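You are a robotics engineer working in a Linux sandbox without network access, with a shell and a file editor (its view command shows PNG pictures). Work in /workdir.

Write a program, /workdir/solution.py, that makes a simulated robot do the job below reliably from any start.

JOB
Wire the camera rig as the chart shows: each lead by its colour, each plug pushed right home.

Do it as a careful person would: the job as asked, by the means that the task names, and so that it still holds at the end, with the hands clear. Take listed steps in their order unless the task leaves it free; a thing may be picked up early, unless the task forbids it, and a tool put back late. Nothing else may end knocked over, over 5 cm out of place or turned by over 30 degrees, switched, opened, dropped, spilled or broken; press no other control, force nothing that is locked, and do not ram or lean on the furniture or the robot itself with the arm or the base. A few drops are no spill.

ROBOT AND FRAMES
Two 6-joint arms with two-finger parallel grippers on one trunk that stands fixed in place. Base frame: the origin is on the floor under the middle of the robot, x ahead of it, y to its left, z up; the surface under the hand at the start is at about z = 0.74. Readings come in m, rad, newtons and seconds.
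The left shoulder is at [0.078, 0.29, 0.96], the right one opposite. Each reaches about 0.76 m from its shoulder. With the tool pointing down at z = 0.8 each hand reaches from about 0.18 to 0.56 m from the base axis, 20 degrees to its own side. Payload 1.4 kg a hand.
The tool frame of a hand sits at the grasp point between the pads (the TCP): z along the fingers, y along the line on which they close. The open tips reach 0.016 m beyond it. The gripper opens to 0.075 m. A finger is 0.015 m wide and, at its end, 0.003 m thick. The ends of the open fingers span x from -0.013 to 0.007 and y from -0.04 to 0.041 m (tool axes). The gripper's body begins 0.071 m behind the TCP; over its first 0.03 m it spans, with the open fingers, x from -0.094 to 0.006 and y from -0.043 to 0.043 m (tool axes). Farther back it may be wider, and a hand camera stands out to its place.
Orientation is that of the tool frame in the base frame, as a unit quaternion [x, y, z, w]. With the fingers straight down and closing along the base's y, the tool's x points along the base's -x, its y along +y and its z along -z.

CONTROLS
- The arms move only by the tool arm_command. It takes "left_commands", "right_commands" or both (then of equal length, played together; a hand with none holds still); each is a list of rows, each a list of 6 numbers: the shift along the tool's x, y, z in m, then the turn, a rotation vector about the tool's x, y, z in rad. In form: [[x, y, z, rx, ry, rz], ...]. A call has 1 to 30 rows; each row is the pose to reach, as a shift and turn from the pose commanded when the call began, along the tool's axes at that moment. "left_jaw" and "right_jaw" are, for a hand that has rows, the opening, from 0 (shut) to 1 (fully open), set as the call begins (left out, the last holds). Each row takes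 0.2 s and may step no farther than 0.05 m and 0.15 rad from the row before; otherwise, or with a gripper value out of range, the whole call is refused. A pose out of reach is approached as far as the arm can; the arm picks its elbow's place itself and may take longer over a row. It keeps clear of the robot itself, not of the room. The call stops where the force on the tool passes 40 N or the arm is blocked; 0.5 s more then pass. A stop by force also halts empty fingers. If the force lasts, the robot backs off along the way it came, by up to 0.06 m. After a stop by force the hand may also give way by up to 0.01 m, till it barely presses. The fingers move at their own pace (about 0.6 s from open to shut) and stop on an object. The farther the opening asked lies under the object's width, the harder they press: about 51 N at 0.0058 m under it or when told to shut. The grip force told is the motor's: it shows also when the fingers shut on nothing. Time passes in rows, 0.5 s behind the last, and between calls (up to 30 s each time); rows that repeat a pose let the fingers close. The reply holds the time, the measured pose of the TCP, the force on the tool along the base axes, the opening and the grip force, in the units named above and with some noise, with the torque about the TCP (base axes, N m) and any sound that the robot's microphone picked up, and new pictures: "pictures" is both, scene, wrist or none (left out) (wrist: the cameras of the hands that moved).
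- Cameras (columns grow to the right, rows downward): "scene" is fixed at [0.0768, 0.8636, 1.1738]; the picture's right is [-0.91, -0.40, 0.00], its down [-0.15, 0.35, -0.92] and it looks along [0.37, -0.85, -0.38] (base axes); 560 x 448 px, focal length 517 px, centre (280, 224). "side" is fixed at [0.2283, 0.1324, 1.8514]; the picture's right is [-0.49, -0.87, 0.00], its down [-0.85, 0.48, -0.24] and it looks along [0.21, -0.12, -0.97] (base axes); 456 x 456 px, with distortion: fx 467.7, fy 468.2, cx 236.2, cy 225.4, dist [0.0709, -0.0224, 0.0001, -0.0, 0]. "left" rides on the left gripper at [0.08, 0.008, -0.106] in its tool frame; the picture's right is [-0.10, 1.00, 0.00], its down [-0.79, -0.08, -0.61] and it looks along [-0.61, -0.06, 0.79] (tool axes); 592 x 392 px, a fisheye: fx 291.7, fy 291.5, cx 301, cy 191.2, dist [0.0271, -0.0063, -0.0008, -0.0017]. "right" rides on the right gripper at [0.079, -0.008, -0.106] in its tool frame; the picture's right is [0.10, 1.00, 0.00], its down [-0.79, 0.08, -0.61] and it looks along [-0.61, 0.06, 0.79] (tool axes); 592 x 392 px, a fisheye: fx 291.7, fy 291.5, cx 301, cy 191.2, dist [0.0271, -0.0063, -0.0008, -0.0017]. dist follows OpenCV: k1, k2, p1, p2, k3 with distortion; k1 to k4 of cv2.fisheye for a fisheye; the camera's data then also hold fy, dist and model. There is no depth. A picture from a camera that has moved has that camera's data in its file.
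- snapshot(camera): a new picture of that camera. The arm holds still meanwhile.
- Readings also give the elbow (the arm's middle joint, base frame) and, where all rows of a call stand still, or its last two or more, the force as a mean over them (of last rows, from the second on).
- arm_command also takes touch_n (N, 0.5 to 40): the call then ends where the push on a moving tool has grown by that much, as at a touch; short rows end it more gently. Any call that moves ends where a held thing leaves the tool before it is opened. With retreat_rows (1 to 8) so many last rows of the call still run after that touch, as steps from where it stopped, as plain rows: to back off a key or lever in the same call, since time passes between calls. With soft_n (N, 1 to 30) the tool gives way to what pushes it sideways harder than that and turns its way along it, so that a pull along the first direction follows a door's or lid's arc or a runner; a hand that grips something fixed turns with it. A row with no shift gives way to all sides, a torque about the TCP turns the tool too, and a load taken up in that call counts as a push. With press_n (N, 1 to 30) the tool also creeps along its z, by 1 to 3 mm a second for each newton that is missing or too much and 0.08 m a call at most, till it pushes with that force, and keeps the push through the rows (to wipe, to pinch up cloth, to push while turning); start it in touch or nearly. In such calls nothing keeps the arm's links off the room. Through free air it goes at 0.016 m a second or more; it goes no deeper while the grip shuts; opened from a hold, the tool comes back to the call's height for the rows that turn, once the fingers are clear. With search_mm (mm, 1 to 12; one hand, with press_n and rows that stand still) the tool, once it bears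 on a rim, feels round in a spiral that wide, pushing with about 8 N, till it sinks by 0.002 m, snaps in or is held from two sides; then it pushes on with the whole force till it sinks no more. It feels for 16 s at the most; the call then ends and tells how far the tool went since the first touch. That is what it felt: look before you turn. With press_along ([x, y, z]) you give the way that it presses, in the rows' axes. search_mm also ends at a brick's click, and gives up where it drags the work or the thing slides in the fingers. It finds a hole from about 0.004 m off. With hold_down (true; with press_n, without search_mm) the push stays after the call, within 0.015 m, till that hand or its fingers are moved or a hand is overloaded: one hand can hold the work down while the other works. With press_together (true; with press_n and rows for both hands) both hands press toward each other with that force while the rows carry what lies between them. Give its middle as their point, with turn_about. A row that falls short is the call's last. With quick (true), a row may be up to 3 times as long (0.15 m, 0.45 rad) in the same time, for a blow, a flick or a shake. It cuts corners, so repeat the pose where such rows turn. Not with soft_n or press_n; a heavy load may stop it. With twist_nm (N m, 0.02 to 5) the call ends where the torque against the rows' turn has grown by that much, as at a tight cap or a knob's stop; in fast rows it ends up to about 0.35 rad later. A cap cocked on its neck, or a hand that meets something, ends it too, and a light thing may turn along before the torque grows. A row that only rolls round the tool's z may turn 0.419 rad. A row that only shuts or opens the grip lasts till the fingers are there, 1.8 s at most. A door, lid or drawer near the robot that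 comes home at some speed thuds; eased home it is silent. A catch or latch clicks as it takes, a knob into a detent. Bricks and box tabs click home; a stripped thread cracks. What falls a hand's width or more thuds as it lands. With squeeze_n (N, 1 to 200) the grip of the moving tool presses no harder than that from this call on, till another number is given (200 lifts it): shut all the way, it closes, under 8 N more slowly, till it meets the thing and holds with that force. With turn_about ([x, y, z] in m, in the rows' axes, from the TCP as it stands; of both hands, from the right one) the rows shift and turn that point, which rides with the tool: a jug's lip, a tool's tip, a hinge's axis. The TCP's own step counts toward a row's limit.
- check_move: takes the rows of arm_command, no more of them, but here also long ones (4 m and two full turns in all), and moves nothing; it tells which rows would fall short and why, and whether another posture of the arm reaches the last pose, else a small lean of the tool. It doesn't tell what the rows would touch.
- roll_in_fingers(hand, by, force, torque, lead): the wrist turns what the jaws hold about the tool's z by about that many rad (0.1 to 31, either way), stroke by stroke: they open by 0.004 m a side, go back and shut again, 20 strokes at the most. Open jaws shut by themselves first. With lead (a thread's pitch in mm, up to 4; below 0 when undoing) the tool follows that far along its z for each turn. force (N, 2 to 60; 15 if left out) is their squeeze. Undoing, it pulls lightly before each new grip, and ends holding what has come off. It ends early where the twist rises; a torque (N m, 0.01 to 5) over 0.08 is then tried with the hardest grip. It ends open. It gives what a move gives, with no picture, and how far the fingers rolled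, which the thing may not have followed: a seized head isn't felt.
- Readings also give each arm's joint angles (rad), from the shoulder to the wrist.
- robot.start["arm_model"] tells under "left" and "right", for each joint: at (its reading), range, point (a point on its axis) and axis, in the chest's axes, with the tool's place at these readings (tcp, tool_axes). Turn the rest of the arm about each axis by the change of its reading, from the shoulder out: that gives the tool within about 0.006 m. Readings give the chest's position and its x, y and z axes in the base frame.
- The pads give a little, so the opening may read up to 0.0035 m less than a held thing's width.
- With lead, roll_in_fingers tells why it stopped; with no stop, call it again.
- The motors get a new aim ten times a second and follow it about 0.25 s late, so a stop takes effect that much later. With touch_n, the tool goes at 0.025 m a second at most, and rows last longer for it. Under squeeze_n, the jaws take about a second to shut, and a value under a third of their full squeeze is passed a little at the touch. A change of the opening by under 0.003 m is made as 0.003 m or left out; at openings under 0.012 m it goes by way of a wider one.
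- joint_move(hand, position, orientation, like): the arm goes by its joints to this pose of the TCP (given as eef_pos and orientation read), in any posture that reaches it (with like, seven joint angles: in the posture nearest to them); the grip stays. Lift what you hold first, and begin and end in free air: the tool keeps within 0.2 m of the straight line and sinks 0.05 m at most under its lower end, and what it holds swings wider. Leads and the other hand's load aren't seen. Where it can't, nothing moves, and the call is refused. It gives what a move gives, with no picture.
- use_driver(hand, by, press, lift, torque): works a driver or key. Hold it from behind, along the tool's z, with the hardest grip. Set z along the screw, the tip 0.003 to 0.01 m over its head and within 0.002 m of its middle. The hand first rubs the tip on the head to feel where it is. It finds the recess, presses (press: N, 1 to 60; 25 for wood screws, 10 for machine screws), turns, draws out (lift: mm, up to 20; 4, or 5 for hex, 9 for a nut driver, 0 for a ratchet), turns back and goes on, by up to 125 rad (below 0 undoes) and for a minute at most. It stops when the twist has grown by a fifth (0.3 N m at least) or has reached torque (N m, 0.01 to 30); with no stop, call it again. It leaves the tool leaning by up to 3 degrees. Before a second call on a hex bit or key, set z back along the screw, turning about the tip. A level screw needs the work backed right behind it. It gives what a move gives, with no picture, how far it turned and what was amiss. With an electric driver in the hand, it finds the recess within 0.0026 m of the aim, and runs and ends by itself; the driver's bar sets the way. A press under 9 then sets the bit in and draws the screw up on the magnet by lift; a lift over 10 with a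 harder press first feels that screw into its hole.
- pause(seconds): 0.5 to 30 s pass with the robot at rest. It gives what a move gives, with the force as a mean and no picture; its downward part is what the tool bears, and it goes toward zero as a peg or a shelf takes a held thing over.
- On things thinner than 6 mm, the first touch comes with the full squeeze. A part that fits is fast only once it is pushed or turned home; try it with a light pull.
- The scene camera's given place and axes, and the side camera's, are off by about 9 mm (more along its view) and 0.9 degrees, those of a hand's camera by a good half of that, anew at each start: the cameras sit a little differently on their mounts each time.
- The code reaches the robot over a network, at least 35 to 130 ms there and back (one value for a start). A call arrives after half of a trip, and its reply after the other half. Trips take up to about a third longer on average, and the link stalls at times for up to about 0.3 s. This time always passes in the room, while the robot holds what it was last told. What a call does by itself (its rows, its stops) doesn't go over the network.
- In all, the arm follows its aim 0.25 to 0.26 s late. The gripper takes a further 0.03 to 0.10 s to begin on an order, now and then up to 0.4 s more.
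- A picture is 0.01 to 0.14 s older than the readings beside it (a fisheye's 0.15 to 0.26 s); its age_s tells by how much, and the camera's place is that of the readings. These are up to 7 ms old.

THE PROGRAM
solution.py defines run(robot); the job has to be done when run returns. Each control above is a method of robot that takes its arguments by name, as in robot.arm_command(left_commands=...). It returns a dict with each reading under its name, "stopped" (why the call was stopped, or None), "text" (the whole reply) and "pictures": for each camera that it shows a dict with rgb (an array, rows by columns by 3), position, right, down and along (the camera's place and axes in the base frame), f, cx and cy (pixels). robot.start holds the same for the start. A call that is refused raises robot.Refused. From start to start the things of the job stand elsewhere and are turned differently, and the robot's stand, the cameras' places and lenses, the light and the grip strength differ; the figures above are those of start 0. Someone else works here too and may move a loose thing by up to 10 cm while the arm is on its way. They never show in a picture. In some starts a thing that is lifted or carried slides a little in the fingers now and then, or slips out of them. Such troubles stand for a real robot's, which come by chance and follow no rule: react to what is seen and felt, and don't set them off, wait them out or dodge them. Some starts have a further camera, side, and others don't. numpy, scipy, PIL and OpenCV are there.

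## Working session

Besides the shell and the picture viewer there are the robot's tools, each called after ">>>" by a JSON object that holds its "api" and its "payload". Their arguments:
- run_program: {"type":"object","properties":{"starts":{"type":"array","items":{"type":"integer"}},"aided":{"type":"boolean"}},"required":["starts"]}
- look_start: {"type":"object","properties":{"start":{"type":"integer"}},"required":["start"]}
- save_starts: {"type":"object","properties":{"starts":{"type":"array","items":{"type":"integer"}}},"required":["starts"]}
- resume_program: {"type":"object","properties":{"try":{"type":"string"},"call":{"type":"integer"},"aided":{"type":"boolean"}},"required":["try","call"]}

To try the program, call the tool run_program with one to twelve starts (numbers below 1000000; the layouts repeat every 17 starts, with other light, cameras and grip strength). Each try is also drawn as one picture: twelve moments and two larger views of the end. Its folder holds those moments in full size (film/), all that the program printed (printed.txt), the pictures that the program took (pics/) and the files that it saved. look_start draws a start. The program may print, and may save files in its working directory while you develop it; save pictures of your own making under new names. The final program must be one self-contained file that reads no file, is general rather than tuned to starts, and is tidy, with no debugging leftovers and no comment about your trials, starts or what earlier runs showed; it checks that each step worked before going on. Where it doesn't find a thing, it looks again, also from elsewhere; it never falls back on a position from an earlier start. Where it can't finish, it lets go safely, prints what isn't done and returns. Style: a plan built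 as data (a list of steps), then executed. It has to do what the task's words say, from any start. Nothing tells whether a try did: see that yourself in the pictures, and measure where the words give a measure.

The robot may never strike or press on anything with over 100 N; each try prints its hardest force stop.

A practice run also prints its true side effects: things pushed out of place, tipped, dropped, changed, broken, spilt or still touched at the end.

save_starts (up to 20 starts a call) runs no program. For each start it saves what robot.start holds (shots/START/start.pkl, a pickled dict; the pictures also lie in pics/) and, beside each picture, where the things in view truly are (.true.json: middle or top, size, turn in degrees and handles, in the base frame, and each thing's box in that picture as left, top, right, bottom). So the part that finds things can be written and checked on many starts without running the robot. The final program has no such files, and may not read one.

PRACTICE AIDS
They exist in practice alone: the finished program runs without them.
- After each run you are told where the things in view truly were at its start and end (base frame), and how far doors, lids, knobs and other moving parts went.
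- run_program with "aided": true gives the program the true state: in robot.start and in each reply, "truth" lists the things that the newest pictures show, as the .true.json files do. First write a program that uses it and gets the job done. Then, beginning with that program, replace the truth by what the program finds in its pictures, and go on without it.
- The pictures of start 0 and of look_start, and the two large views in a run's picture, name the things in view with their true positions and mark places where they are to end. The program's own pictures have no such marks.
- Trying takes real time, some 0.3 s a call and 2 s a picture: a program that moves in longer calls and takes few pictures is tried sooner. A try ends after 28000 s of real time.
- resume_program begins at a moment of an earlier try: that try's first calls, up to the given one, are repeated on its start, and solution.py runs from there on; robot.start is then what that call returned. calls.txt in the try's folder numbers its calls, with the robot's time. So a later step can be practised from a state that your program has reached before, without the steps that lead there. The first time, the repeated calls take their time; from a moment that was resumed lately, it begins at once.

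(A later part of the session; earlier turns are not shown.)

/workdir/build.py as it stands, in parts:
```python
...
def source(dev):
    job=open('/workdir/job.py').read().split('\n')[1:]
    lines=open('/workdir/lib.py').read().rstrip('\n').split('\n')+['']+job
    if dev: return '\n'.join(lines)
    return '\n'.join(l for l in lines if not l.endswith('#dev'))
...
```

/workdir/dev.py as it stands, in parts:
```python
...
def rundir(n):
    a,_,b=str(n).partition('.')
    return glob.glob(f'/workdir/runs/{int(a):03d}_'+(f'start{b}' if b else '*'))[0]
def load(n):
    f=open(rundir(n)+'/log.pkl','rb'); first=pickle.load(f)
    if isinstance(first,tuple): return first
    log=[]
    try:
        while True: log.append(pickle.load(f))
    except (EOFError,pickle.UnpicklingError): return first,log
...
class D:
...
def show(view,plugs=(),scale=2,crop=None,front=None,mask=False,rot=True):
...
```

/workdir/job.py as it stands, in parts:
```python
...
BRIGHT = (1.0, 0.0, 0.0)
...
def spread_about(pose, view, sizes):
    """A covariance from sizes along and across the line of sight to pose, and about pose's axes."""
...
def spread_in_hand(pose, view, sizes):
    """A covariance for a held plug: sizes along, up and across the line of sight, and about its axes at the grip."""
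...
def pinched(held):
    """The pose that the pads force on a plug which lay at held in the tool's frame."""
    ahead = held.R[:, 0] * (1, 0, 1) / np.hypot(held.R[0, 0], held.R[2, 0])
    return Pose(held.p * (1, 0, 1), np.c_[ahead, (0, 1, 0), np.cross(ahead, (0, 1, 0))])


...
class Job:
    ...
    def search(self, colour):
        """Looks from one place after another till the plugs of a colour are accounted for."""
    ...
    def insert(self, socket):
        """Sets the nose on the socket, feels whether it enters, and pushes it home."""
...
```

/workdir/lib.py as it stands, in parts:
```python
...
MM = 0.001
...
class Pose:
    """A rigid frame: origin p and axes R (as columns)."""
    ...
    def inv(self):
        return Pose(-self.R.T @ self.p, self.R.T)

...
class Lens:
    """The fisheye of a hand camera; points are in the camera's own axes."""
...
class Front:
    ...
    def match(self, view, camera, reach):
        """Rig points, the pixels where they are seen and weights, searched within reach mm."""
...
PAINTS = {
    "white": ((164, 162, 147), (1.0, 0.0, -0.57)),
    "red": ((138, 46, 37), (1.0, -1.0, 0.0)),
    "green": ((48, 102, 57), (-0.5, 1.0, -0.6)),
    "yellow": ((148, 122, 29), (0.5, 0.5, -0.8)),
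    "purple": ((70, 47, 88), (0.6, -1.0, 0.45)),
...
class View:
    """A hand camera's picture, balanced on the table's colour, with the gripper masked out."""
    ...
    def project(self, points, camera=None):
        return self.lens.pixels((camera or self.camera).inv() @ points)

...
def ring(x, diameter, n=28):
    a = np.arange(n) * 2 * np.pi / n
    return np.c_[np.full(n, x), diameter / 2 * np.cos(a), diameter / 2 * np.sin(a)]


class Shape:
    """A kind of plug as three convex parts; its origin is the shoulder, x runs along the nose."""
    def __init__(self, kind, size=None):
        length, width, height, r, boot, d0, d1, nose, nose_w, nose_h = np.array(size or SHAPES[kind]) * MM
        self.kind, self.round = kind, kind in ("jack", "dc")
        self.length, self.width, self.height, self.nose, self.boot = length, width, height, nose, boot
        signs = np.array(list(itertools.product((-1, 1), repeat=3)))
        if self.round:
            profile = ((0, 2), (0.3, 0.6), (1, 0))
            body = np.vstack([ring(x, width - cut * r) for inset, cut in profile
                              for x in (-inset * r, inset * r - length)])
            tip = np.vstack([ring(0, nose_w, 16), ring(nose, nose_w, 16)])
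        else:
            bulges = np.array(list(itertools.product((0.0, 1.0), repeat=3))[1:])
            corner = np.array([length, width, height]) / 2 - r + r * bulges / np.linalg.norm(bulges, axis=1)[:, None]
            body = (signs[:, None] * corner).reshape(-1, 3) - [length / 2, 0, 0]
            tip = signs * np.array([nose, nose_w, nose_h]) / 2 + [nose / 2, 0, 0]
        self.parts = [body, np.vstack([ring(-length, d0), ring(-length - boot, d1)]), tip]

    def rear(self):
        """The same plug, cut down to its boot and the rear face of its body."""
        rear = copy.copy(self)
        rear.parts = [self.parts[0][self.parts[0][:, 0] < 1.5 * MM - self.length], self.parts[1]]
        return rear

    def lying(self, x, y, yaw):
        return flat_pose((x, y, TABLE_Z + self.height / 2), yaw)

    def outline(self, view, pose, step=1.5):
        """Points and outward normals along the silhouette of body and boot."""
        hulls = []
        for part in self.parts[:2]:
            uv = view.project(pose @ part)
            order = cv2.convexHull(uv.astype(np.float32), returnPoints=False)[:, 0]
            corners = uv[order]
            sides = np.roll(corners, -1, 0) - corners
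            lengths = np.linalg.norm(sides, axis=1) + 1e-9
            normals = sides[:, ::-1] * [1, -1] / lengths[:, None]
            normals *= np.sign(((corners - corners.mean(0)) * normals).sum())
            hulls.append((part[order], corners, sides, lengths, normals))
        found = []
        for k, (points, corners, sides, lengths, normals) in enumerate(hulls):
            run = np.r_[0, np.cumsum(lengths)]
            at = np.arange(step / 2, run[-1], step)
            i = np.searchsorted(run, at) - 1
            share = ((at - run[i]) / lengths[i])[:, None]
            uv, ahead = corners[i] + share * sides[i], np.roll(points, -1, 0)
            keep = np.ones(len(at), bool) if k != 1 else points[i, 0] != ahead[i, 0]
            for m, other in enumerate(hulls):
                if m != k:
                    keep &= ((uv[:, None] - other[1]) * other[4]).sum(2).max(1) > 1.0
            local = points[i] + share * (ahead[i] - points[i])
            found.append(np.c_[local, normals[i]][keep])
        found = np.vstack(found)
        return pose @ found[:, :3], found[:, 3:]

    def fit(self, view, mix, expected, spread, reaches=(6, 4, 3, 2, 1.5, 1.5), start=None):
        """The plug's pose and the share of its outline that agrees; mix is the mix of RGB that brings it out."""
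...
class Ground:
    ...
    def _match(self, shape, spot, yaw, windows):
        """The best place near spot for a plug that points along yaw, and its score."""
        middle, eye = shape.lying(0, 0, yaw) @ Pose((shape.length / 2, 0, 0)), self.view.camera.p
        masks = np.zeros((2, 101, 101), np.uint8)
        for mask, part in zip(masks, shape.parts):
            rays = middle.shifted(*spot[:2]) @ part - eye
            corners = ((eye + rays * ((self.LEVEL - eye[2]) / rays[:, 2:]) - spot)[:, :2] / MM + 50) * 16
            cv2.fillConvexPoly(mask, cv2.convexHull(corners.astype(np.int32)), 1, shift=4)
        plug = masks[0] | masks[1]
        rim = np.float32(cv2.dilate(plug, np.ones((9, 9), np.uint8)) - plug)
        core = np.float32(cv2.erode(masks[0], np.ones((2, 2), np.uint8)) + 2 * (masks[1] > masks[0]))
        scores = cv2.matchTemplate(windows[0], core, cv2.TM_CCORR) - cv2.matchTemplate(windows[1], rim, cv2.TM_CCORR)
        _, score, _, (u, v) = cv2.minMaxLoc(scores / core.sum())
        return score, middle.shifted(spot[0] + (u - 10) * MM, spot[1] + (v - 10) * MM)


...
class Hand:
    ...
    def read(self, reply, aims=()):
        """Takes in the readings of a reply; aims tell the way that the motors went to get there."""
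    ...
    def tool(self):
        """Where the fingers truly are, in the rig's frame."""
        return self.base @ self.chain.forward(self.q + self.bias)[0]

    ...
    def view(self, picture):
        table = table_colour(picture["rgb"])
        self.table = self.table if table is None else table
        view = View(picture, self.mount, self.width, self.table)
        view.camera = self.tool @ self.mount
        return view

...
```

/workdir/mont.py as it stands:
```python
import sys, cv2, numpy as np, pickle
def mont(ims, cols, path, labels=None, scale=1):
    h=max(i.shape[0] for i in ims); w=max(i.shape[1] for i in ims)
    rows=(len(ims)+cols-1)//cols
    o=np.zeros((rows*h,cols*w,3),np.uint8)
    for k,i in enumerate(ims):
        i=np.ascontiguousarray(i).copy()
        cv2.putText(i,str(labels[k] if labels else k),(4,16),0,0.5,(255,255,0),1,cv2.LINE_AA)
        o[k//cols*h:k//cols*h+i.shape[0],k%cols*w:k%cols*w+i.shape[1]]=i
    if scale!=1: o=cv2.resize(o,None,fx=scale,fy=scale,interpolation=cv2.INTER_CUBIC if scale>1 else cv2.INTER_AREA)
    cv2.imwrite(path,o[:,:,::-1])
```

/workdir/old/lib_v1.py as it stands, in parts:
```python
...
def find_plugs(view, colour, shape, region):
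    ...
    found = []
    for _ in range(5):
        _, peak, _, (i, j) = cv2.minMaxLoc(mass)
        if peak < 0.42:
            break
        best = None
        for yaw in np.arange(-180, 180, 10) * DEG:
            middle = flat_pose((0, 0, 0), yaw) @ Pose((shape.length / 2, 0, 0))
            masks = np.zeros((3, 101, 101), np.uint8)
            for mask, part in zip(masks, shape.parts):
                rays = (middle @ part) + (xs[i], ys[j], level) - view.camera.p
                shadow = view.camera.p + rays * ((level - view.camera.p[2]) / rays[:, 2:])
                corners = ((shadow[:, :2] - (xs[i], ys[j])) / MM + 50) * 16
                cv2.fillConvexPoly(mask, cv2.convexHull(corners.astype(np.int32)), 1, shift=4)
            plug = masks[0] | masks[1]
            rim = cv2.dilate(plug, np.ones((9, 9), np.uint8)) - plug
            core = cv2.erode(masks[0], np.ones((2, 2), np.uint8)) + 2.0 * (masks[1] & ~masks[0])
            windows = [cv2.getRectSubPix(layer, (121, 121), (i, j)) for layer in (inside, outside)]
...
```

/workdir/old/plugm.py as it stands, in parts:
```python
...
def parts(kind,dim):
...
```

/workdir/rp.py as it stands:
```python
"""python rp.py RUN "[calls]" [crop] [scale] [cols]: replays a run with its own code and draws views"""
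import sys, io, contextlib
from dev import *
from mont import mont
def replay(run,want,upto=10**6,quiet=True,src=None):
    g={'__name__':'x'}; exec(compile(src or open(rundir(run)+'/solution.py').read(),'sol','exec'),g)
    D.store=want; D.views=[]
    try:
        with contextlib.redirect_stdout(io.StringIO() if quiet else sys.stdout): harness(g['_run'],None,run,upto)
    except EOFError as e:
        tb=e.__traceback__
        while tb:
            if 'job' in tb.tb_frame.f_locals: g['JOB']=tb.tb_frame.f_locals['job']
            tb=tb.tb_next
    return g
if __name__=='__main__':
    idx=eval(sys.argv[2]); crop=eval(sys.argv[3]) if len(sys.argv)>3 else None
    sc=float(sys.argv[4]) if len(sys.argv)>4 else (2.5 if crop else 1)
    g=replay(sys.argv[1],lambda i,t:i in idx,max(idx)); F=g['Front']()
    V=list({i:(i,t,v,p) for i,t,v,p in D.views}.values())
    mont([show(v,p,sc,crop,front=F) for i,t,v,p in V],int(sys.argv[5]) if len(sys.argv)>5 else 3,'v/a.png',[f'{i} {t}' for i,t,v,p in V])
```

View /workdir/v/a.png

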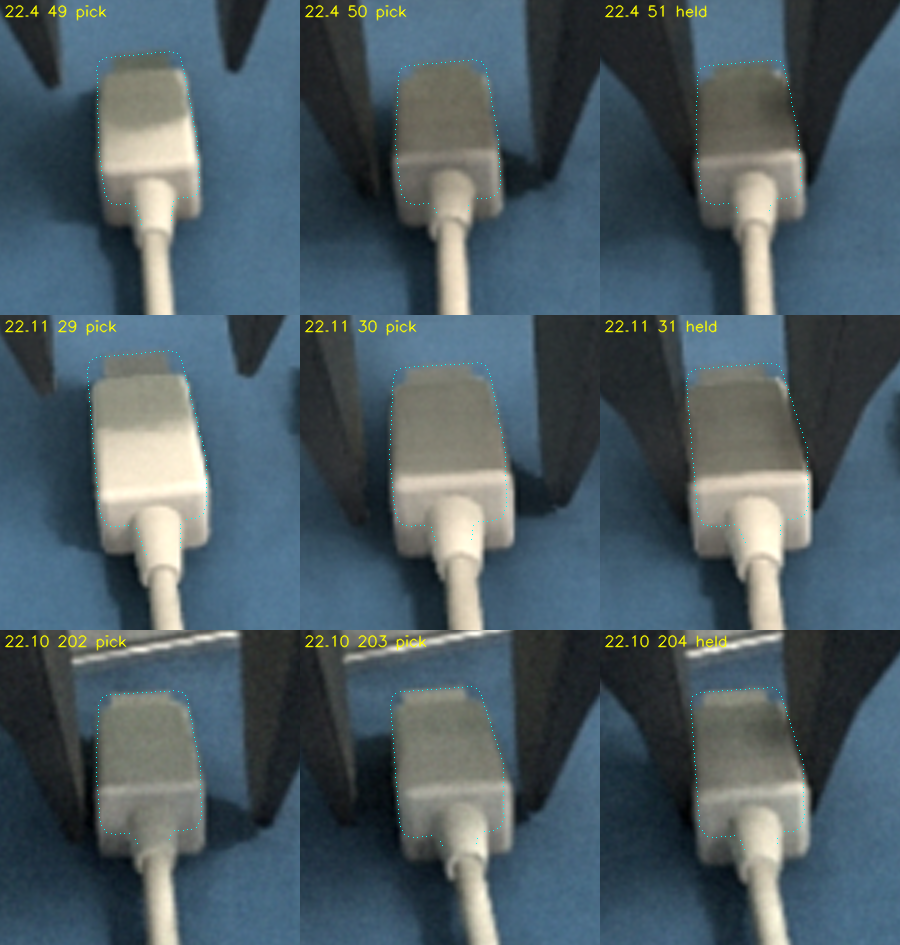

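```bash
cd /workdir && cat > t14.py <<'EOF'
"""cache the pick/held/grip views of run 22"""
import sys
from rp import *
for s in sys.argv[1:]:
    g=replay(f'22.{s}',lambda i,t:t in('pick','held','grip','seat'))
    out=[]
    for i,t,v,p in D.views:
        if p[0][0].kind=='lan' or t in('held','seat'):
            side='left' if 'left' in load_sides[i] else 'right' if False else None
    
EOF
cat > t14.py <<'EOF'
"""cache the pick/held/grip/seat views of a run"""
import sys
from rp import *
import zlib
for run in sys.argv[1:]:
    src=open(rundir(run)+'/solution.py').read().replace("        view.camera = self.tool @ self.mount\n        return view.sighted","        view.camera = self.tool @ self.mount; view.tool=self.tool\n        return view.sighted")
    out=[]
    def want(i,t):
        while D.views:
            i0,t0,v,p=D.views.pop()
            if p[0][0].kind=='lan' or t0 in('held','seat'):
                out.append(dict(i=i0,tag=t0,kind=p[0][0].kind,pose=(p[0][1].p,p[0][1].R),cam=(v.camera.p,v.camera.R),tool=(v.tool.p,v.tool.R),rgb=cv2.imencode('.png',np.clip(v.rgb*.8,0,255).round().astype(np.uint8))[1],free=np.packbits(v.free),lens=dict(v.lens.__dict__)))
        return t in('pick','held','grip','seat')
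    replay(run,want,src=src); want(0,'')
    pickle.dump(out,open(f'data/v{run}.pkl','wb')); print(run,len(out))
EOF
(python t14.py 22.1 22.2 22.4 22.5 22.9 22.10 & python t14.py 22.11 22.12 22.13 22.14 22.15 22.16; wait)
python - <<'EOF'
import re
s=open('/workdir/lib.py').read()
s=s.replace('''        self.parts = [body, np.vstack([ring(-length, d0), ring(-length - boot, d1)]), tip]

    def rear(self):
        """The same plug, cut down to its boot and the rear face of its body."""
        rear = copy.copy(self)
        rear.parts = [self.parts[0][self.parts[0][:, 0] < 1.5 * MM - self.length], self.parts[1]]
        return rear
''','''        self.parts = [body, np.vstack([ring(-length, d0), ring(-length - boot, d1)]), tip]
        # Only a LAN plug's nose has the colour of its body.
        self.painted = self.parts if kind == "lan" else self.parts[:2]

    def behind(self, x):
        """The same plug, cut down to its boot and the part of its body that lies behind x."""
        cut = copy.copy(self)
        cut.painted = [self.parts[0][self.parts[0][:, 0] < x + 1.5 * MM], self.parts[1]]
        return cut
''')
s=s.replace('''        """Points and outward normals along the silhouette of body and boot."""
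        hulls = []
        for part in self.parts[:2]:''','''        """Points and outward normals along the silhouette of the painted parts."""
        hulls = []
        for part in self.painted:''')
s=s.replace('''        masks = np.zeros((2, 101, 101), np.uint8)
        for mask, part in zip(masks, shape.parts):''','''        masks = np.zeros((3, 101, 101), np.uint8)
        for mask, part in zip(masks, shape.painted):''')
s=s.replace("        plug = masks[0] | masks[1]\n","        plug = masks.max(0)\n")
open('/workdir/lib.py','w').write(s)
EOF
cat > t15.py <<'EOF'
import sys,pickle
from dev import *
from mont import mont
src=open('job.py').read(); exec(src)
def views(run):
    for d in pickle.load(open(f'data/v{run}.pkl','rb')):
        v=View.__new__(View); v.lens=Lens.__new__(Lens); v.lens.__dict__=d['lens']; v.rgb=cv2.imdecode(d['rgb'],1).astype(np.float32)/.8
        v.free=np.unpackbits(d['free']).reshape(v.rgb.shape[:2]); v.open=v.free; v._paint=None; v.camera=Pose(*d['cam']); v.tool=Pose(*d['tool'])
        v.gray=cv2.cvtColor(v.rgb,cv2.COLOR_RGB2GRAY)
        yield d['i'],d['tag'],d['kind'],v,Pose(*d['pose'])
def crop(v,shape,pose,sc=2):
    u=v.project(pose@np.array([[-.024,0,0]]))[0]
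    return show(v,[(shape,pose)],sc,(u[0]-42,u[1]-45,u[0]+42,u[1]+45))
RUNS=[f'22.{s}' for s in (1,2,4,5,9,10,11,12,13,14,15,16)]
if __name__=='__main__':
    S=Shape('lan'); ims=[];lab=[]
    for run in RUNS:
        n=0
        for i,t,k,v,p in views(run):
            if k=='lan' and t=='pick':
                fits=[S.fit(v,PAINTS['white'][1],p@Pose((dx,0,0)),spread_about(p,v,(.004,.004,.01,.01,.1))) for dx in (0,-.005)]
                q,a=max(fits,key=lambda f:f[1])
                if n%3==0 and n<12: ims.append(crop(v,S,q)); lab.append(f'{run} {i} {a:.2f}')
                n+=1
    mont(ims[:40],8,'v/a.png',lab)
EOF
python t15.py
```

```text
22.11 74
22.12 56
22.13 109
22.14 58
22.15 56
22.16 52
22.1 56
22.2 58
22.4 102
22.5 54
22.9 118
22.10 107
```

View /workdir/v/a.png

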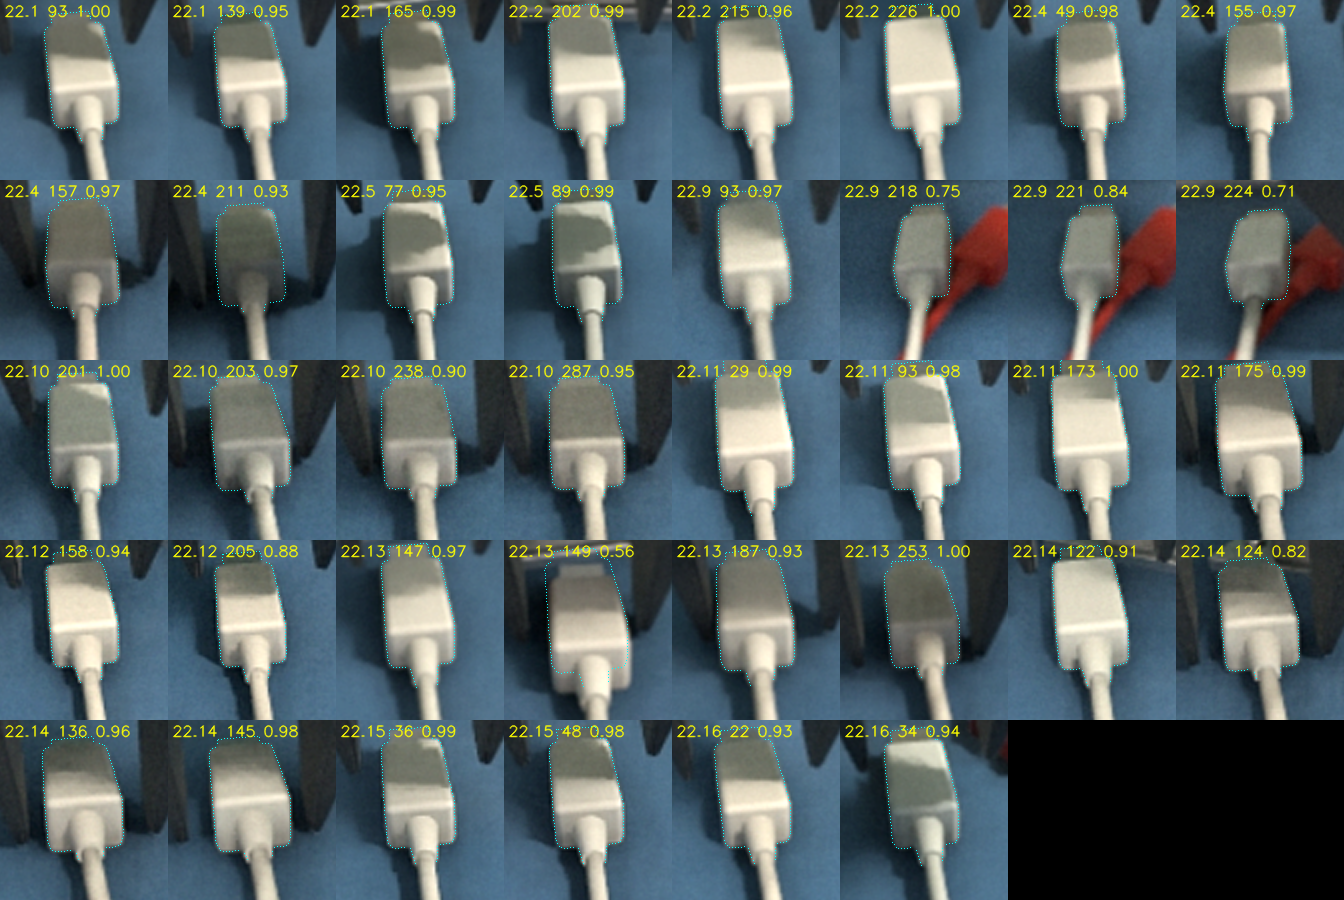

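```bash
cd /workdir && cat > t16.py <<'EOF'
from t15 import *
S=Shape('lan'); R=S.behind(-S.length); B=S.behind(0); ims=[];lab=[]
for run in RUNS:
    held=None
    for i,t,k,v,p in views(run):
        if k!='lan': continue
        if t=='held':
            fits=[]
            for dx in (0,-.004,-.008,-.012):
                e=v.tool@pinched(v.tool.inv()@p@Pose((dx,0,0)))
                fits.append(S.fit(v,PAINTS['white'][1],e,spread_in_hand(e,v,(0.2, 2, 0.5, 0.6, 0.5, 1))))
            q,a=max(fits,key=lambda f:f[1]); held=v.tool.inv()@q
            r,ra=R.fit(v,BRIGHT,q,spread_in_hand(q,v,(0.2, 1, 0.3, 0.3, 0.3, 0.3)),(3,2,1.5))
            print(f'\n{run} {i} held {a:.2f} dx {(p.inv()@q).p[0]*1e3:.1f} rear {np.linalg.norm(r.p-q.p)*1e3:.1f} {ra:.2f}:',end=' '); n=0
        if t=='grip':
            e=v.tool@held
            r,ra=R.fit(v,BRIGHT,e,spread_in_hand(e,v,(0.2, 3, 0.3, 0.3, 0.3, 0.3)))
            r2,ra2=R.fit(v,BRIGHT,e,spread_in_hand(e,v,(0.2, 1, 0.3, 0.3, 0.3, 0.3)),(3,2,1.5))
            n+=1
            if n<6: print(f'{np.linalg.norm(r.p-e.p)*1e3:.1f}/{ra:.2f}|{np.linalg.norm(r2.p-e.p)*1e3:.1f}/{ra2:.2f}',end='  ')
            if (np.linalg.norm(r2.p-e.p)>.0007 or ra2<.4) and n<4: ims.append(crop(v,S,e)); lab.append(f'{run} {i}')
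mont(ims[:32],8,'v/a.png',lab)
EOF
python t16.py
```

```text
22.1 95 held 0.97 dx -6.2 rear 0.4 0.65: 
22.1 141 held 0.88 dx -0.0 rear 0.1 0.94: 0.2/1.00|0.2/1.00  0.3/0.92|0.3/0.92  
22.1 167 held 0.88 dx -9.0 rear 0.8 0.59: 0.9/0.50|0.8/0.55  1.0/0.56|0.9/0.53  
22.2 204 held 0.82 dx -3.1 rear 0.1 0.89: 0.1/1.00|0.1/1.00  0.0/0.63|0.1/0.63  
22.2 217 held 0.75 dx -3.1 rear 0.1 0.95: 0.1/0.82|0.1/0.82  0.9/0.60|0.8/0.55  
22.2 228 held 0.98 dx -0.0 rear 0.4 0.82: 0.1/0.85|0.1/0.88  0.2/0.62|0.2/0.62  
22.4 51 held 0.98 dx -7.8 rear 0.1 0.89: 0.4/0.84|0.4/0.84  0.4/0.81|0.4/0.81  
22.4 158 held 0.96 dx -11.0 rear 0.2 0.85: 0.1/0.96|0.1/0.96  0.2/0.69|0.2/0.69  0.1/0.92|0.1/0.92  0.2/0.69|0.2/0.69  0.2/0.90|0.2/0.92  
22.4 213 held 0.93 dx -3.3 rear 0.1 0.78: 
22.4 232 held 0.90 dx -6.7 rear 0.2 0.31: 0.1/0.86|0.1/0.86  0.1/0.83|0.1/0.83  
22.4 244 held 0.91 dx -3.1 rear 0.0 0.94: 
22.4 312 held 0.94 dx -6.2 rear 0.0 1.00: 
22.4 333 held 0.86 dx -0.1 rear 0.1 0.91: 0.1/0.88|0.1/0.88  0.2/0.94|0.2/0.94  
22.5 79 held 0.44 dx -0.9 rear 1.1 0.17: 1.9/0.82|1.0/0.33  2.0/0.78|0.0/0.36  
22.5 91 held 0.91 dx -3.4 rear 0.2 0.80: 0.3/0.76|0.3/0.76  0.2/0.85|0.2/0.85  0.4/0.79|0.4/0.79  
22.9 95 held 0.82 dx -3.1 rear 0.0 0.86: 0.2/0.72|0.2/0.72  0.1/0.89|0.1/0.89  0.1/0.58|0.1/0.56  
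22.10 204 held 1.00 dx -8.0 rear 0.3 0.71: 0.4/0.69|0.4/0.69  
22.10 239 held 0.98 dx -11.0 rear 0.1 0.97: 0.1/0.97|0.1/0.97  
22.10 288 held 0.98 dx -11.1 rear 0.1 0.95: 0.2/0.79|0.2/0.77  
22.10 298 held 0.78 dx -0.5 rear 0.4 0.91: 0.5/0.82|0.5/0.85  0.6/0.71|0.6/0.69  0.7/0.74|0.6/0.78  0.6/0.78|0.6/0.78  
22.10 314 held 0.61 dx -3.2 rear 0.2 0.84: 0.2/0.76|0.2/0.76  0.3/0.83|0.3/0.83  
22.11 31 held 0.91 dx -10.9 rear 0.1 0.94: 0.1/0.88|0.1/0.90  0.4/0.71|0.3/0.67  
22.11 95 held 0.93 dx -3.6 rear 0.1 0.97: 
22.11 176 held 1.00 dx -10.7 rear 0.1 0.97: 0.4/0.79|0.4/0.78  
22.11 198 held 1.00 dx -3.0 rear 0.2 0.92: 0.1/0.84|0.1/0.84  0.4/0.67|0.3/0.73  
22.11 213 held 0.98 dx -2.9 rear 0.0 1.00: 
22.11 245 held 1.00 dx -0.0 rear 0.4 0.85: 0.2/0.90|0.2/0.90  0.3/0.88|0.3/0.88  
22.12 160 held 0.97 dx -0.1 rear 0.4 0.74: 0.1/0.87|0.1/0.87  0.1/0.89|0.1/0.89  
22.12 207 held 0.86 dx -6.3 rear 0.4 0.67: 0.7/0.94|0.7/0.94  0.5/0.61|0.5/0.61  0.4/0.67|0.4/0.67  0.4/0.63|0.4/0.64  0.5/0.69|0.4/0.69  
22.13 150 held 0.46 dx -7.6 rear 0.9 0.39: 0.3/0.42|0.2/0.40  0.3/0.27|0.3/0.29  0.2/0.38|0.2/0.40  
22.13 188 held 0.95 dx -8.0 rear 0.3 0.59: 0.5/0.65|0.5/0.67  0.5/0.61|0.5/0.65  0.5/0.74|0.5/0.74  0.6/0.65|0.5/0.67  0.5/0.80|0.5/0.80  
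22.13 254 held 0.97 dx -6.0 rear 0.1 0.88: 0.3/0.76|0.3/0.79  0.3/0.76|0.4/0.76  0.7/0.59|0.6/0.68  
22.13 266 held 0.82 dx -0.1 rear 0.3 0.63: 0.5/0.71|0.5/0.69  0.6/0.71|0.6/0.74  
22.13 279 held 0.94 dx -11.0 rear 0.2 0.95: 0.1/0.72|0.1/0.73  
22.13 289 held 0.53 dx -1.0 rear 1.0 0.38: 1.2/0.80|1.2/0.77  0.3/0.45|0.3/0.44  
22.13 300 held 0.97 dx -3.2 rear 0.0 0.91: 0.1/0.74|0.1/0.74  1.0/0.44|0.1/0.53  
22.13 315 held 1.00 dx -3.3 rear 0.1 0.80: 0.0/0.91|0.0/0.91  1.0/0.38|0.3/0.49  
22.13 326 held 0.95 dx -3.3 rear 0.2 0.91: 0.1/0.83|0.1/0.83  1.2/0.45|0.3/0.63  
22.14 125 held 0.50 dx -3.2 rear 0.1 0.88: 0.2/0.88|0.2/0.88  0.3/0.73|0.3/0.73  
22.14 137 held 0.78 dx -3.2 rear 0.1 0.87: 
22.14 146 held 0.91 dx -0.0 rear 0.4 0.79: 0.1/0.85|0.2/0.88  0.3/0.92|0.3/0.90  
22.15 38 held 1.00 dx -0.0 rear 0.2 0.95: 0.2/0.92|0.2/0.92  0.4/0.89|0.3/0.94  
22.15 50 held 0.98 dx -3.1 rear 0.1 0.95: 0.1/0.88|0.1/0.88  0.3/0.82|0.3/0.82  0.1/0.79|0.1/0.79  0.2/0.68|0.2/0.68  
22.16 24 held 0.93 dx -2.9 rear 0.1 0.82: 0.1/0.79|0.1/0.79  0.1/0.79|0.1/0.79  
22.16 36 held 0.48 dx -1.0 rear 1.6 0.67: 1.7/0.62|1.4/0.57  1.5/0.61|1.4/0.57  
```

View /workdir/v/a.png

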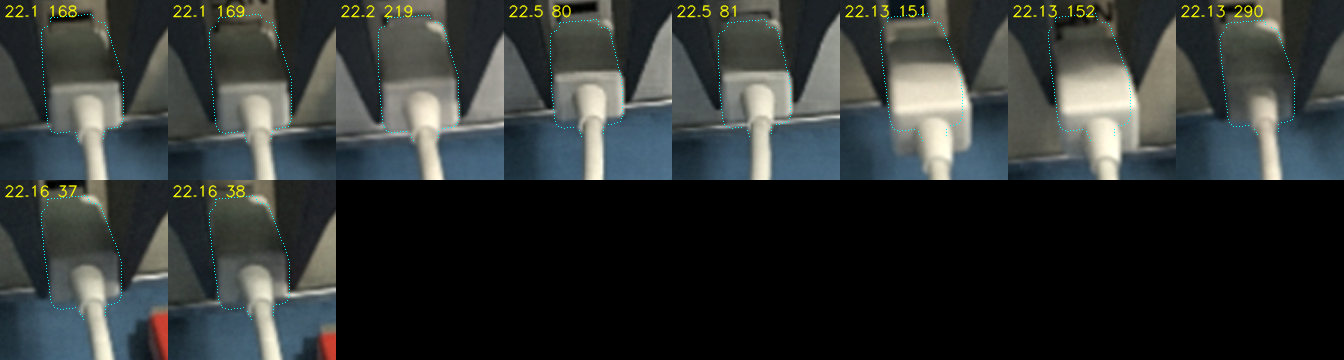

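```bash
cd /workdir && cat > t17.py <<'EOF'
from t15 import *
ims=[];lab=[]
for run,want in (('22.5',(78,79)),('22.13',(288,289)),('22.16',(35,36)),('22.14',(125,)),('22.10',(314,))):
    seen=set()
    for i,t,k,v,p in views(run):
        if i in want and k=='lan' and i not in seen and t!='pick' :
            S=Shape(k); seen.add(i)
            fits=[]
            for dx in (0.006,0.003,0,-.004,-.008):
                e=v.tool@pinched(v.tool.inv()@p@Pose((dx,0,0)))
                fits.append(S.fit(v,PAINTS['white'][1],e,spread_in_hand(e,v,(0.2, 2, 0.5, 0.6, 0.5, 1))))
            q,a=max(fits,key=lambda f:f[1]); print(run,i,[round(f[1],2) for f in fits],(p.inv()@q).p*1e3)
            ims.append(crop(v,S,q,3)); lab.append(f'{run} {i} {a:.2f}')
            c=v.rgb@np.float32(PAINTS['white'][1]); v.rgb=np.repeat((c*3+60)[...,None],3,2)
            ims.append(crop(v,S,q,3)); lab.append('')
mont(ims,4,'v/a.png',lab)
EOF
python t17.py
```

```text
22.5 79 [0.66, 0.5, 0.44, 0.43, 0.39] [ 4.5  0.6 -3.9]
22.13 289 [0.74, 0.72, 0.53, 0.47, 0.45] [ 4.0 -1.4 -4.2]
22.16 36 [0.74, 0.68, 0.48, 0.46, 0.4] [ 5.1 -0.4 -1.9]
22.14 125 [0.31, 0.58, 0.36, 0.5, 0.34] [ 2.4 -0.3 -1.7]
22.10 314 [0.69, 0.67, 0.44, 0.61, 0.22] [ 4.6 -0.6 -3.2]
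```

View /workdir/v/a.png

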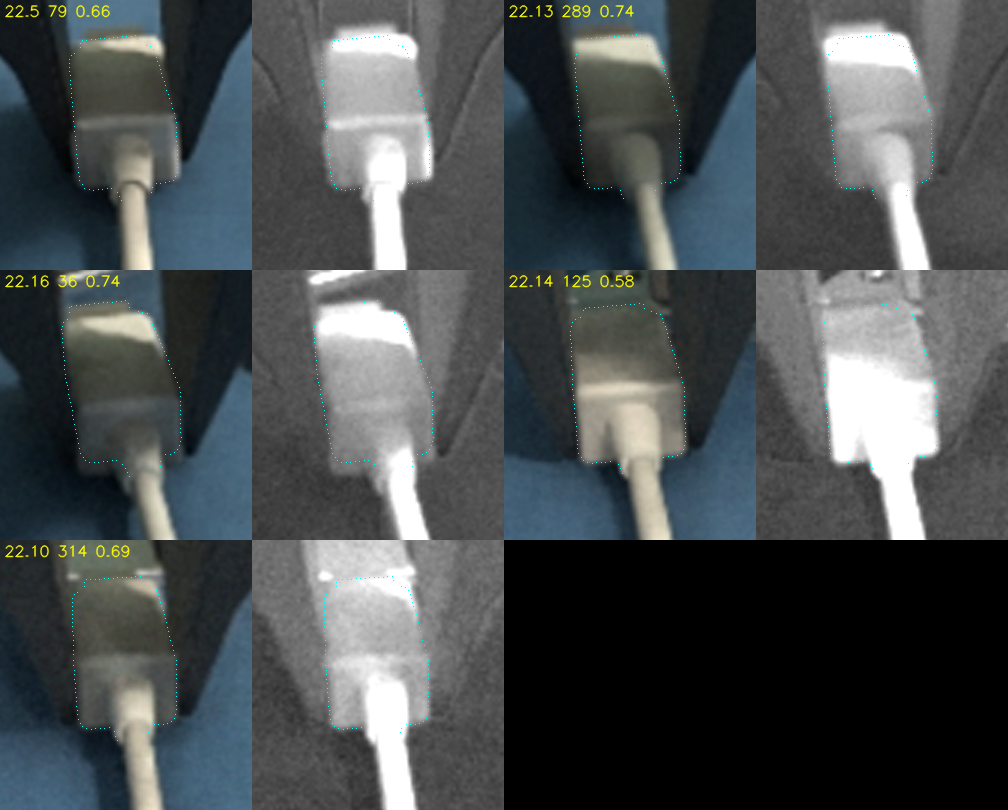

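```bash
cd /workdir && cat > t18.py <<'EOF'
from t15 import *
import types
V=[(run,i,t,v,p) for run in RUNS for i,t,k,v,p in views(run) if k=='lan' and t=='held']
R=Shape('lan').behind(-.032); W=PAINTS['white'][1]
def occl(S):
    o=S.outline
    def f(view,pose,step=1.5):
        p,n=o(view,pose,step); k=(pose.inv()@p)[:,0]<0.0005
        return p[k],n[k]
    S.outline=f; return S
for name in ('nose','occl','clip'):
    S=Shape('lan'); S=occl(S) if name=='occl' else S; res=[]
    for run,i,t,v,p in V:
        rgb=v.rgb
        if name=='clip': c=rgb@np.float32(W); v.rgb=np.repeat(np.minimum(c,30)[...,None],3,2)*np.float32([1,0,0])
        fits=[]
        for dx in (0.004,0,-.004,-.008,-.012):
            e=v.tool@pinched(v.tool.inv()@p@Pose((dx,0,0)))
            fits.append(S.fit(v,W,e,spread_in_hand(e,v,(0.2, 2, 0.5, 0.6, 0.5, 1))))
        q,a=max(fits,key=lambda f:f[1]); v.rgb=rgb
        up=lambda q:v.project(q@np.array([[-.032,0,0]]))[0,1]
        good=sum(abs(up(f[0])-up(q))<1.2 for f in fits)
        r,ra=R.fit(v,BRIGHT,q,spread_in_hand(q,v,(0.2, 1, 0.3, 0.3, 0.3, 0.3)),(3,2,1.5))
        res.append((a,(up(r)-up(q))*.4,good))
    res=np.array(res); print(name,'agree',np.percentile(res[:,0],[0,10,50]).round(2).tolist(),'rear',np.percentile(res[:,1],[0,10,50,90,100]).round(2).tolist(),'basin',res[:,2].mean().round(2))
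    print('   ',[(V[k][0],V[k][1],res[k,:2].round(2).tolist()) for k in range(len(V)) if res[k,0]<.7 or abs(res[k,1])>.6])
EOF
python t18.py
```

```text
nose agree [0.46, 0.71, 0.93] rear [-0.83, -0.14, 0.09, 0.34, 1.17] basin 3.24
    [('22.1', 167, [0.88, -0.72]), ('22.5', 79, [0.48, 1.17]), ('22.10', 314, [0.69, 0.48]), ('22.13', 150, [0.46, 0.77]), ('22.14', 125, [0.61, 0.34]), ('22.16', 36, [0.68, -0.83])]
occl agree [0.8, 0.82, 0.94] rear [-0.67, -0.18, 0.01, 0.24, 0.37] basin 4.27
    [('22.1', 95, [0.89, -0.67])]
clip agree [0.35, 0.66, 0.85] rear [-0.45, -0.16, 0.05, 0.39, 0.58] basin 3.22
    [('22.1', 167, [0.58, -0.29]), ('22.2', 204, [0.51, 0.07]), ('22.10', 298, [0.67, 0.38]), ('22.10', 314, [0.35, 0.04]), ('22.13', 150, [0.45, -0.45]), ('22.14', 125, [0.66, 0.58])]
```

```bash
cd /workdir && python - <<'EOF'
s=open('/workdir/lib.py').read()
s=s.replace('''        """Points and outward normals along the silhouette of the painted parts."""''','''        """Points and outward normals along the silhouette of body and boot, where no other painted part adjoins."""''')
s=s.replace("        for k, (points, corners, sides, lengths, normals) in enumerate(hulls):\n","        for k, (points, corners, sides, lengths, normals) in enumerate(hulls[:2]):\n")
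open('/workdir/lib.py','w').write(s)
EOF
cat > t19.py <<'EOF'
import re,glob,numpy as np,pickle,os
out={}
for s in range(17):
    c=[f for f in sorted(glob.glob(f'runs/*_start{s}/out.txt')+glob.glob(f'runs/018_start{s}/printed.txt')+glob.glob(f'runs/017_start{s}/printed.txt')) if 'note' in open(f).read()]
    c=[f for f in c if not re.search('02[01]',f)]
    if not c: continue
    P=[]
    for l in open(c[-1]):
        if '=====' in l and 'search' not in l: break
        for m in re.finditer(r'(\w\w)\((-?\d+),(-?\d+),(-?\d+) s',l):
            col,x,y,a=m[1],*map(int,m.groups()[1:]); P=[p for p in P if np.hypot(p[1]-x,p[2]-y)>12]+[(col,x,y,a)]
    P.sort(key=lambda p:p[2]); out[s]=P
    print(s,' '.join(f'{c}({x},{y},{a})' for c,x,y,a in P))
pickle.dump(out,open('data/layouts.pkl','wb'))
EOF
python t19.py
```

```text
0 or(-59,-373,-8) or(-52,-323,-8) bl(-131,-272,-17) bl(-116,-224,-17) pu(-85,-119,-25) pu(-64,-74,-19) ye(-44,-21,-3) ye(-40,28,-2) gr(-145,137,-11) gr(-136,186,-8) re(-73,249,10) re(-82,298,10) wh(-70,394,-17) wh(-54,441,-17)
1 or(-21,-376,35) or(-52,-335,36) bl(-24,-271,-19) bl(-44,-205,147) pu(-157,-43,17) ye(-30,-32,-9) pu(-171,5,15) ye(-23,18,-9) gr(-12,112,32) gr(-40,155,32) re(-109,196,7) re(-115,245,7) wh(-48,373,11) wh(-58,422,11) bl(-234,596,-178)
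2 or(-149,-386,11) or(-159,-337,12) bl(-71,-276,-29) bl(-45,-231,-31) pu(-105,-123,14) pu(-132,-43,21) ye(-106,-13,14) ye(-118,34,12) gr(-78,123,10) gr(-86,172,10) re(-19,232,11) re(-29,281,12) wh(-18,408,9) wh(-25,457,8)
3 or(-6,-377,30) or(-31,-334,30) bl(-45,-232,-176) bl(-9,-229,4) bl(-49,-183,-176) bl(-17,-181,4) pu(-123,-172,-18) pu(-110,-124,-17) ye(-84,-10,-15) ye(-72,38,-14) gr(-117,92,-35) gr(-89,134,-23) re(-126,200,-15) re(-102,246,-15) wh(-119,327,-11) wh(-104,375,-11)
4 or(-36,-352,-7) or(-29,-303,-7) bl(-130,-264,-5) bl(-125,-212,-8) pu(-118,-182,-34) pu(-97,-132,-5) ye(-28,-8,21) ye(-51,39,23) gr(-34,102,-17) gr(-20,149,-16) re(-73,222,-24) re(-52,266,-25) wh(-107,316,-18) wh(-98,369,-12)
5 or(-53,-375,-31) or(-26,-333,-31) bl(-96,-285,-4) bl(-91,-234,-6) pu(-17,-87,-6) pu(-13,-37,-5) ye(-100,-30,17) ye(-115,19,17) gr(-58,69,-4) gr(-43,99,-10) re(-40,207,38) re(-68,249,37) wh(-100,296,-33) wh(-80,345,-30)
6 or(-139,-381,-9) or(-131,-332,-9) bl(-30,-280,-19) bl(-44,-223,163) pu(-28,-107,11) pu(-56,-64,39) ye(-142,-44,-26) ye(-129,13,-16) gr(-72,88,24) gr(-94,135,24) re(-56,200,-17) re(-41,247,-17) wh(-24,311,-14) wh(-22,365,-11)
7 or(-97,-348,2) or(-99,-298,3) bl(-59,-217,13) bl(-71,-168,13) pu(-112,-115,14) pu(-126,-67,14) ye(-140,3,21) ye(-160,49,21) gr(-108,100,-11) gr(-99,149,-10) re(-88,213,-13) re(-76,261,-13) wh(-34,410,-1) wh(-32,461,-1) wh(-236,693,87)
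8 or(-59,-360,-27) or(-36,-315,-26) bl(-130,-264,39) bl(-161,-225,40) pu(-96,-100,-12) pu(-92,-49,-12) ye(-83,-7,4) ye(-78,47,6) gr(-74,135,-19) gr(-45,172,-30) re(-107,242,7) re(-101,284,5) wh(-23,398,-10) wh(-14,447,-10) bl(-230,596,-179) wh(-242,658,-93) wh(-240,713,88)
9 or(-141,-373,-10) or(-132,-324,-10) bl(-34,-245,2) bl(-36,-195,3) pu(-52,-93,-22) pu(-35,-46,-21) ye(-140,1,-23) ye(-122,47,-22) gr(-95,107,-24) gr(-76,151,-25) re(-29,242,-7) re(-13,289,-13) wh(-37,351,20) wh(-26,356,22) wh(-54,399,19)
10 or(-140,-380,3) or(-142,-330,3) bl(-51,-283,-14) bl(-38,-235,-17) bl(-69,-227,167) pu(-143,-137,9) pu(-154,-88,11) ye(-59,45,-24) ye(-39,91,-23) gr(-53,151,-10) gr(-48,198,-8) re(-9,301,31) re(-36,343,31) wh(-49,405,-20) wh(-31,453,-20) bl(-232,598,171) bl(-16,605,12)
11 or(-195,-378,-31) or(-164,-334,-28) bl(-43,-294,3) bl(-44,-243,3) pu(-73,-165,-25) pu(-50,-119,-24) ye(-69,-28,-6) ye(-62,22,-5) gr(-52,113,17) gr(-66,162,15) re(-74,218,-21) re(-57,265,-19) wh(-87,323,1) wh(-87,365,0) bl(-67,601,2)
12 or(-140,-351,3) or(-142,-301,3) bl(-48,-292,-174) bl(-16,-289,5) bl(-53,-242,-176) pu(-98,-141,5) pu(-104,-91,5) ye(-79,-32,18) ye(-96,16,18) gr(-15,96,5) gr(-21,146,6) re(-24,231,-13) re(-13,279,-13) wh(-39,406,29) wh(-63,450,29)
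13 or(-73,-415,10) or(-82,-366,10) bl(-40,-239,33) bl(-69,-197,33) pu(-104,-92,14) pu(-119,-44,15) ye(-52,8,-7) ye(-46,58,-7) gr(-108,106,-11) gr(-94,152,-9) re(-96,219,38) re(-127,259,37) wh(-22,377,-8) wh(-24,428,-9) bl(-229,597,-179)
14 or(-74,-365,18) or(-89,-317,18) bl(-71,-188,-164) bl(-39,-179,13) bl(-52,-130,13) pu(-52,-70,-16) pu(-40,-20,-15) ye(-17,51,9) gr(-110,98,1) ye(-26,100,9) gr(-117,141,-5) re(-76,255,30) re(-101,299,35) wh(-19,415,31) wh(-45,458,31)
15 or(-150,-350,18) or(-165,-303,18) bl(-139,-235,-17) bl(-125,-188,-17) pu(-23,-119,-9) pu(-16,-70,-9) ye(-115,-28,-33) ye(-95,18,-29) gr(-107,91,-6) gr(-94,138,-4) re(-80,216,-6) re(-74,265,-6) wh(-54,350,4) wh(-64,399,4)
16 or(-66,-384,8) or(-73,-334,8) bl(-113,-231,-30) bl(-86,-186,-31) pu(-122,-125,-35) pu(-97,-87,-34) ye(-38,-30,-26) ye(-17,14,-27) gr(-64,123,33) gr(-89,168,32) re(-30,218,-1) re(-28,268,-1) wh(-73,343,22) wh(-94,387,21)
```

```bash
cd /workdir && for s in 1 2 4 5 9 10 11 12 13 14 15 16; do echo "$s: $(grep -h -E '=====|not where' runs/022_start$s/out.txt | sed -E 's/SETBACK.*/<<MOVED>>/; s/===== //; s/\[ *(-?[0-9]+)\.[0-9] +(-?[0-9]+)\.[0-9].*/(\1,\2)/; s/ [A-Z ]+\/[A-Z ]+//' | grep -B1 MOVED | tr '\n' ' ' | cut -c1-260)"; done; cat runs/022_start10/printed.txt | head -20
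```

```text
1: 
2: [98] orange(-158,-337) [99] <<MOVED>> 
4: 
5: 
9: [212] red(-48,234) [213] <<MOVED>> -- [296] white(-342,98) [298] <<MOVED>> -- [373] white(-339,46) [374] <<MOVED>> 
10: [75] orange(-139,-379) [76] <<MOVED>> -- [134] purple(-154,-92) [135] <<MOVED>> 
11: [75] orange(-194,-375) [76] <<MOVED>> 
12: 
13: [65] black(-21,-236) [66] <<MOVED>> -- [307] black(-181,597) [309] <<MOVED>> 
14: [73] yellow(-16,51) [74] <<MOVED>> 
15: 
16: [277] green(-34,103) [286] <<MOVED>> -- [289] green(-46,108) [298] <<MOVED>> -- [301] green(-51,114) [302] <<MOVED>> -- [305] green(-55,113) [306] <<MOVED>> -- [310] green(-43,106) [311] <<MOVED>> 
358 calls 5 setbacks; All plugs are in.
```

```bash
cd /workdir && cat > an5.py <<'EOF'
"""leads that move while another one is worked on"""
import sys,re
from dev import *
for run in sys.argv[1:]:
    st,log=load(run); last={}
    sec=[(int(m[1]),m[2] or m[3]) for l in open(rundir(run)+'/out.txt') if (m:=re.match(r'\[(\d+)\] (?:===== (\w+)|tow (\w+))',l))]
    for i,(n,k,r) in enumerate(log):
        if not r['pictures']: continue
        for t in r.get('truth',[]):
            if 'lead' not in t['name']: continue
            c=np.array(t['centre']); col=t['name'].split()[0]
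            if col in last and np.linalg.norm(c-last[col][1])>.02:
                j=last[col][0]; act=[s for a,s in sec if a<=j][-1:]+[s for a,s in sec if j<a<=i]
                if col not in act: print(run,col,j+1,i+1,((c-last[col][1])*1e3).round(),act[:5])
            last[col]=(i,c)
EOF
python an5.py 22.1 22.2 22.4 22.5 22.9 22.10 22.11 22.12 22.13 22.14 22.15 22.16; grep -i -h -E "someone|moved" runs/022_start*/printed.txt | head; python - <<'EOF'
import sys; sys.path.insert(0,'/workdir')
from dev import *
for run,a,b in (('22.2',97,100),('22.10',74,77),('22.11',74,77),('22.14',72,75)):
    st,log=load(run)
    col={'22.2':'orange','22.14':'yellow'}.get(run,'orange'); last=None
    for i,(n,k,r) in enumerate(log[:b+2]):
        for t in r.get('truth',[]) if r['pictures'] else []:
            if t['name']==col+' lead':
                if last is not None and np.linalg.norm(np.array(t['centre'])-last[1])>.01: print(run,col,last[0],i+1,last[1],t['centre'],r['t'])
                last=(i+1,np.array(t['centre']))
EOF
```

```text
22.1 yellow 154 155 [  8.0 -53.0  -2.0] ['purple']
22.1 purple 179 180 [ 4.0 35.0  1.0] ['yellow']
22.1 green 233 234 [ 72.0 -43.0  34.0] ['purple']
22.1 green 237 241 [-22.0   3.0   7.0] ['purple']
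22.2 purple 149 154 [ 10.0 -36.0  35.0] ['yellow']
22.2 purple 154 155 [-12.0  29.0 -31.0] ['yellow', 'yellow']
22.4 green 223 228 [-5.0 21.0  4.0] ['yellow']
22.4 green 256 257 [11.0 18.0  6.0] ['yellow']
22.4 green 279 281 [-20.0  10.0   1.0] ['yellow']
22.4 green 282 288 [-25.0  19.0 -10.0] ['yellow']
22.5 green 192 193 [46.0  1.0  7.0] ['yellow']
22.5 green 210 216 [-30.0   2.0  -1.0] ['yellow', 'yellow']
22.9 green 147 152 [  9.0 -27.0  42.0] ['yellow']
22.9 green 152 154 [-22.0  12.0 -50.0] ['yellow', 'red']
22.9 green 339 340 [48.0 18.0 23.0] ['yellow']
22.9 green 367 374 [-43.0  -1.0   1.0] ['yellow', 'white']
22.9 green 380 381 [ 30.0   6.0 -16.0] ['yellow']
22.10 red 36 37 [ 13.0 -19.0   2.0] ['green']
22.10 green 173 178 [-41.0 -14.0  -6.0] ['yellow']
22.11 white 152 153 [ 15.0 -43.0   0.0] ['red']
22.11 white 186 187 [  3.0 -29.0   0.0] ['red']
22.14 red 168 169 [ 17.0 -54.0   1.0] ['green']
22.14 green 224 225 [ 3.0 20.0  1.0] ['red']
22.15 purple 133 134 [ 45.0 -31.0  35.0] ['yellow']
22.15 purple 142 149 [-34.0   9.0 -28.0] ['yellow', 'red']
22.15 purple 227 228 [28.0  3.0 15.0] ['yellow']
22.15 purple 230 236 [-34.0   0.0 -12.0] ['yellow', 'yellow']
22.16 yellow 195 196 [29.0 52.0  2.0] ['green']
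22.16 purple 234 235 [ 69.0 -44.0  48.0] ['yellow']
22.16 purple 235 242 [-64.0  28.0 -33.0] ['yellow', 'green']
```

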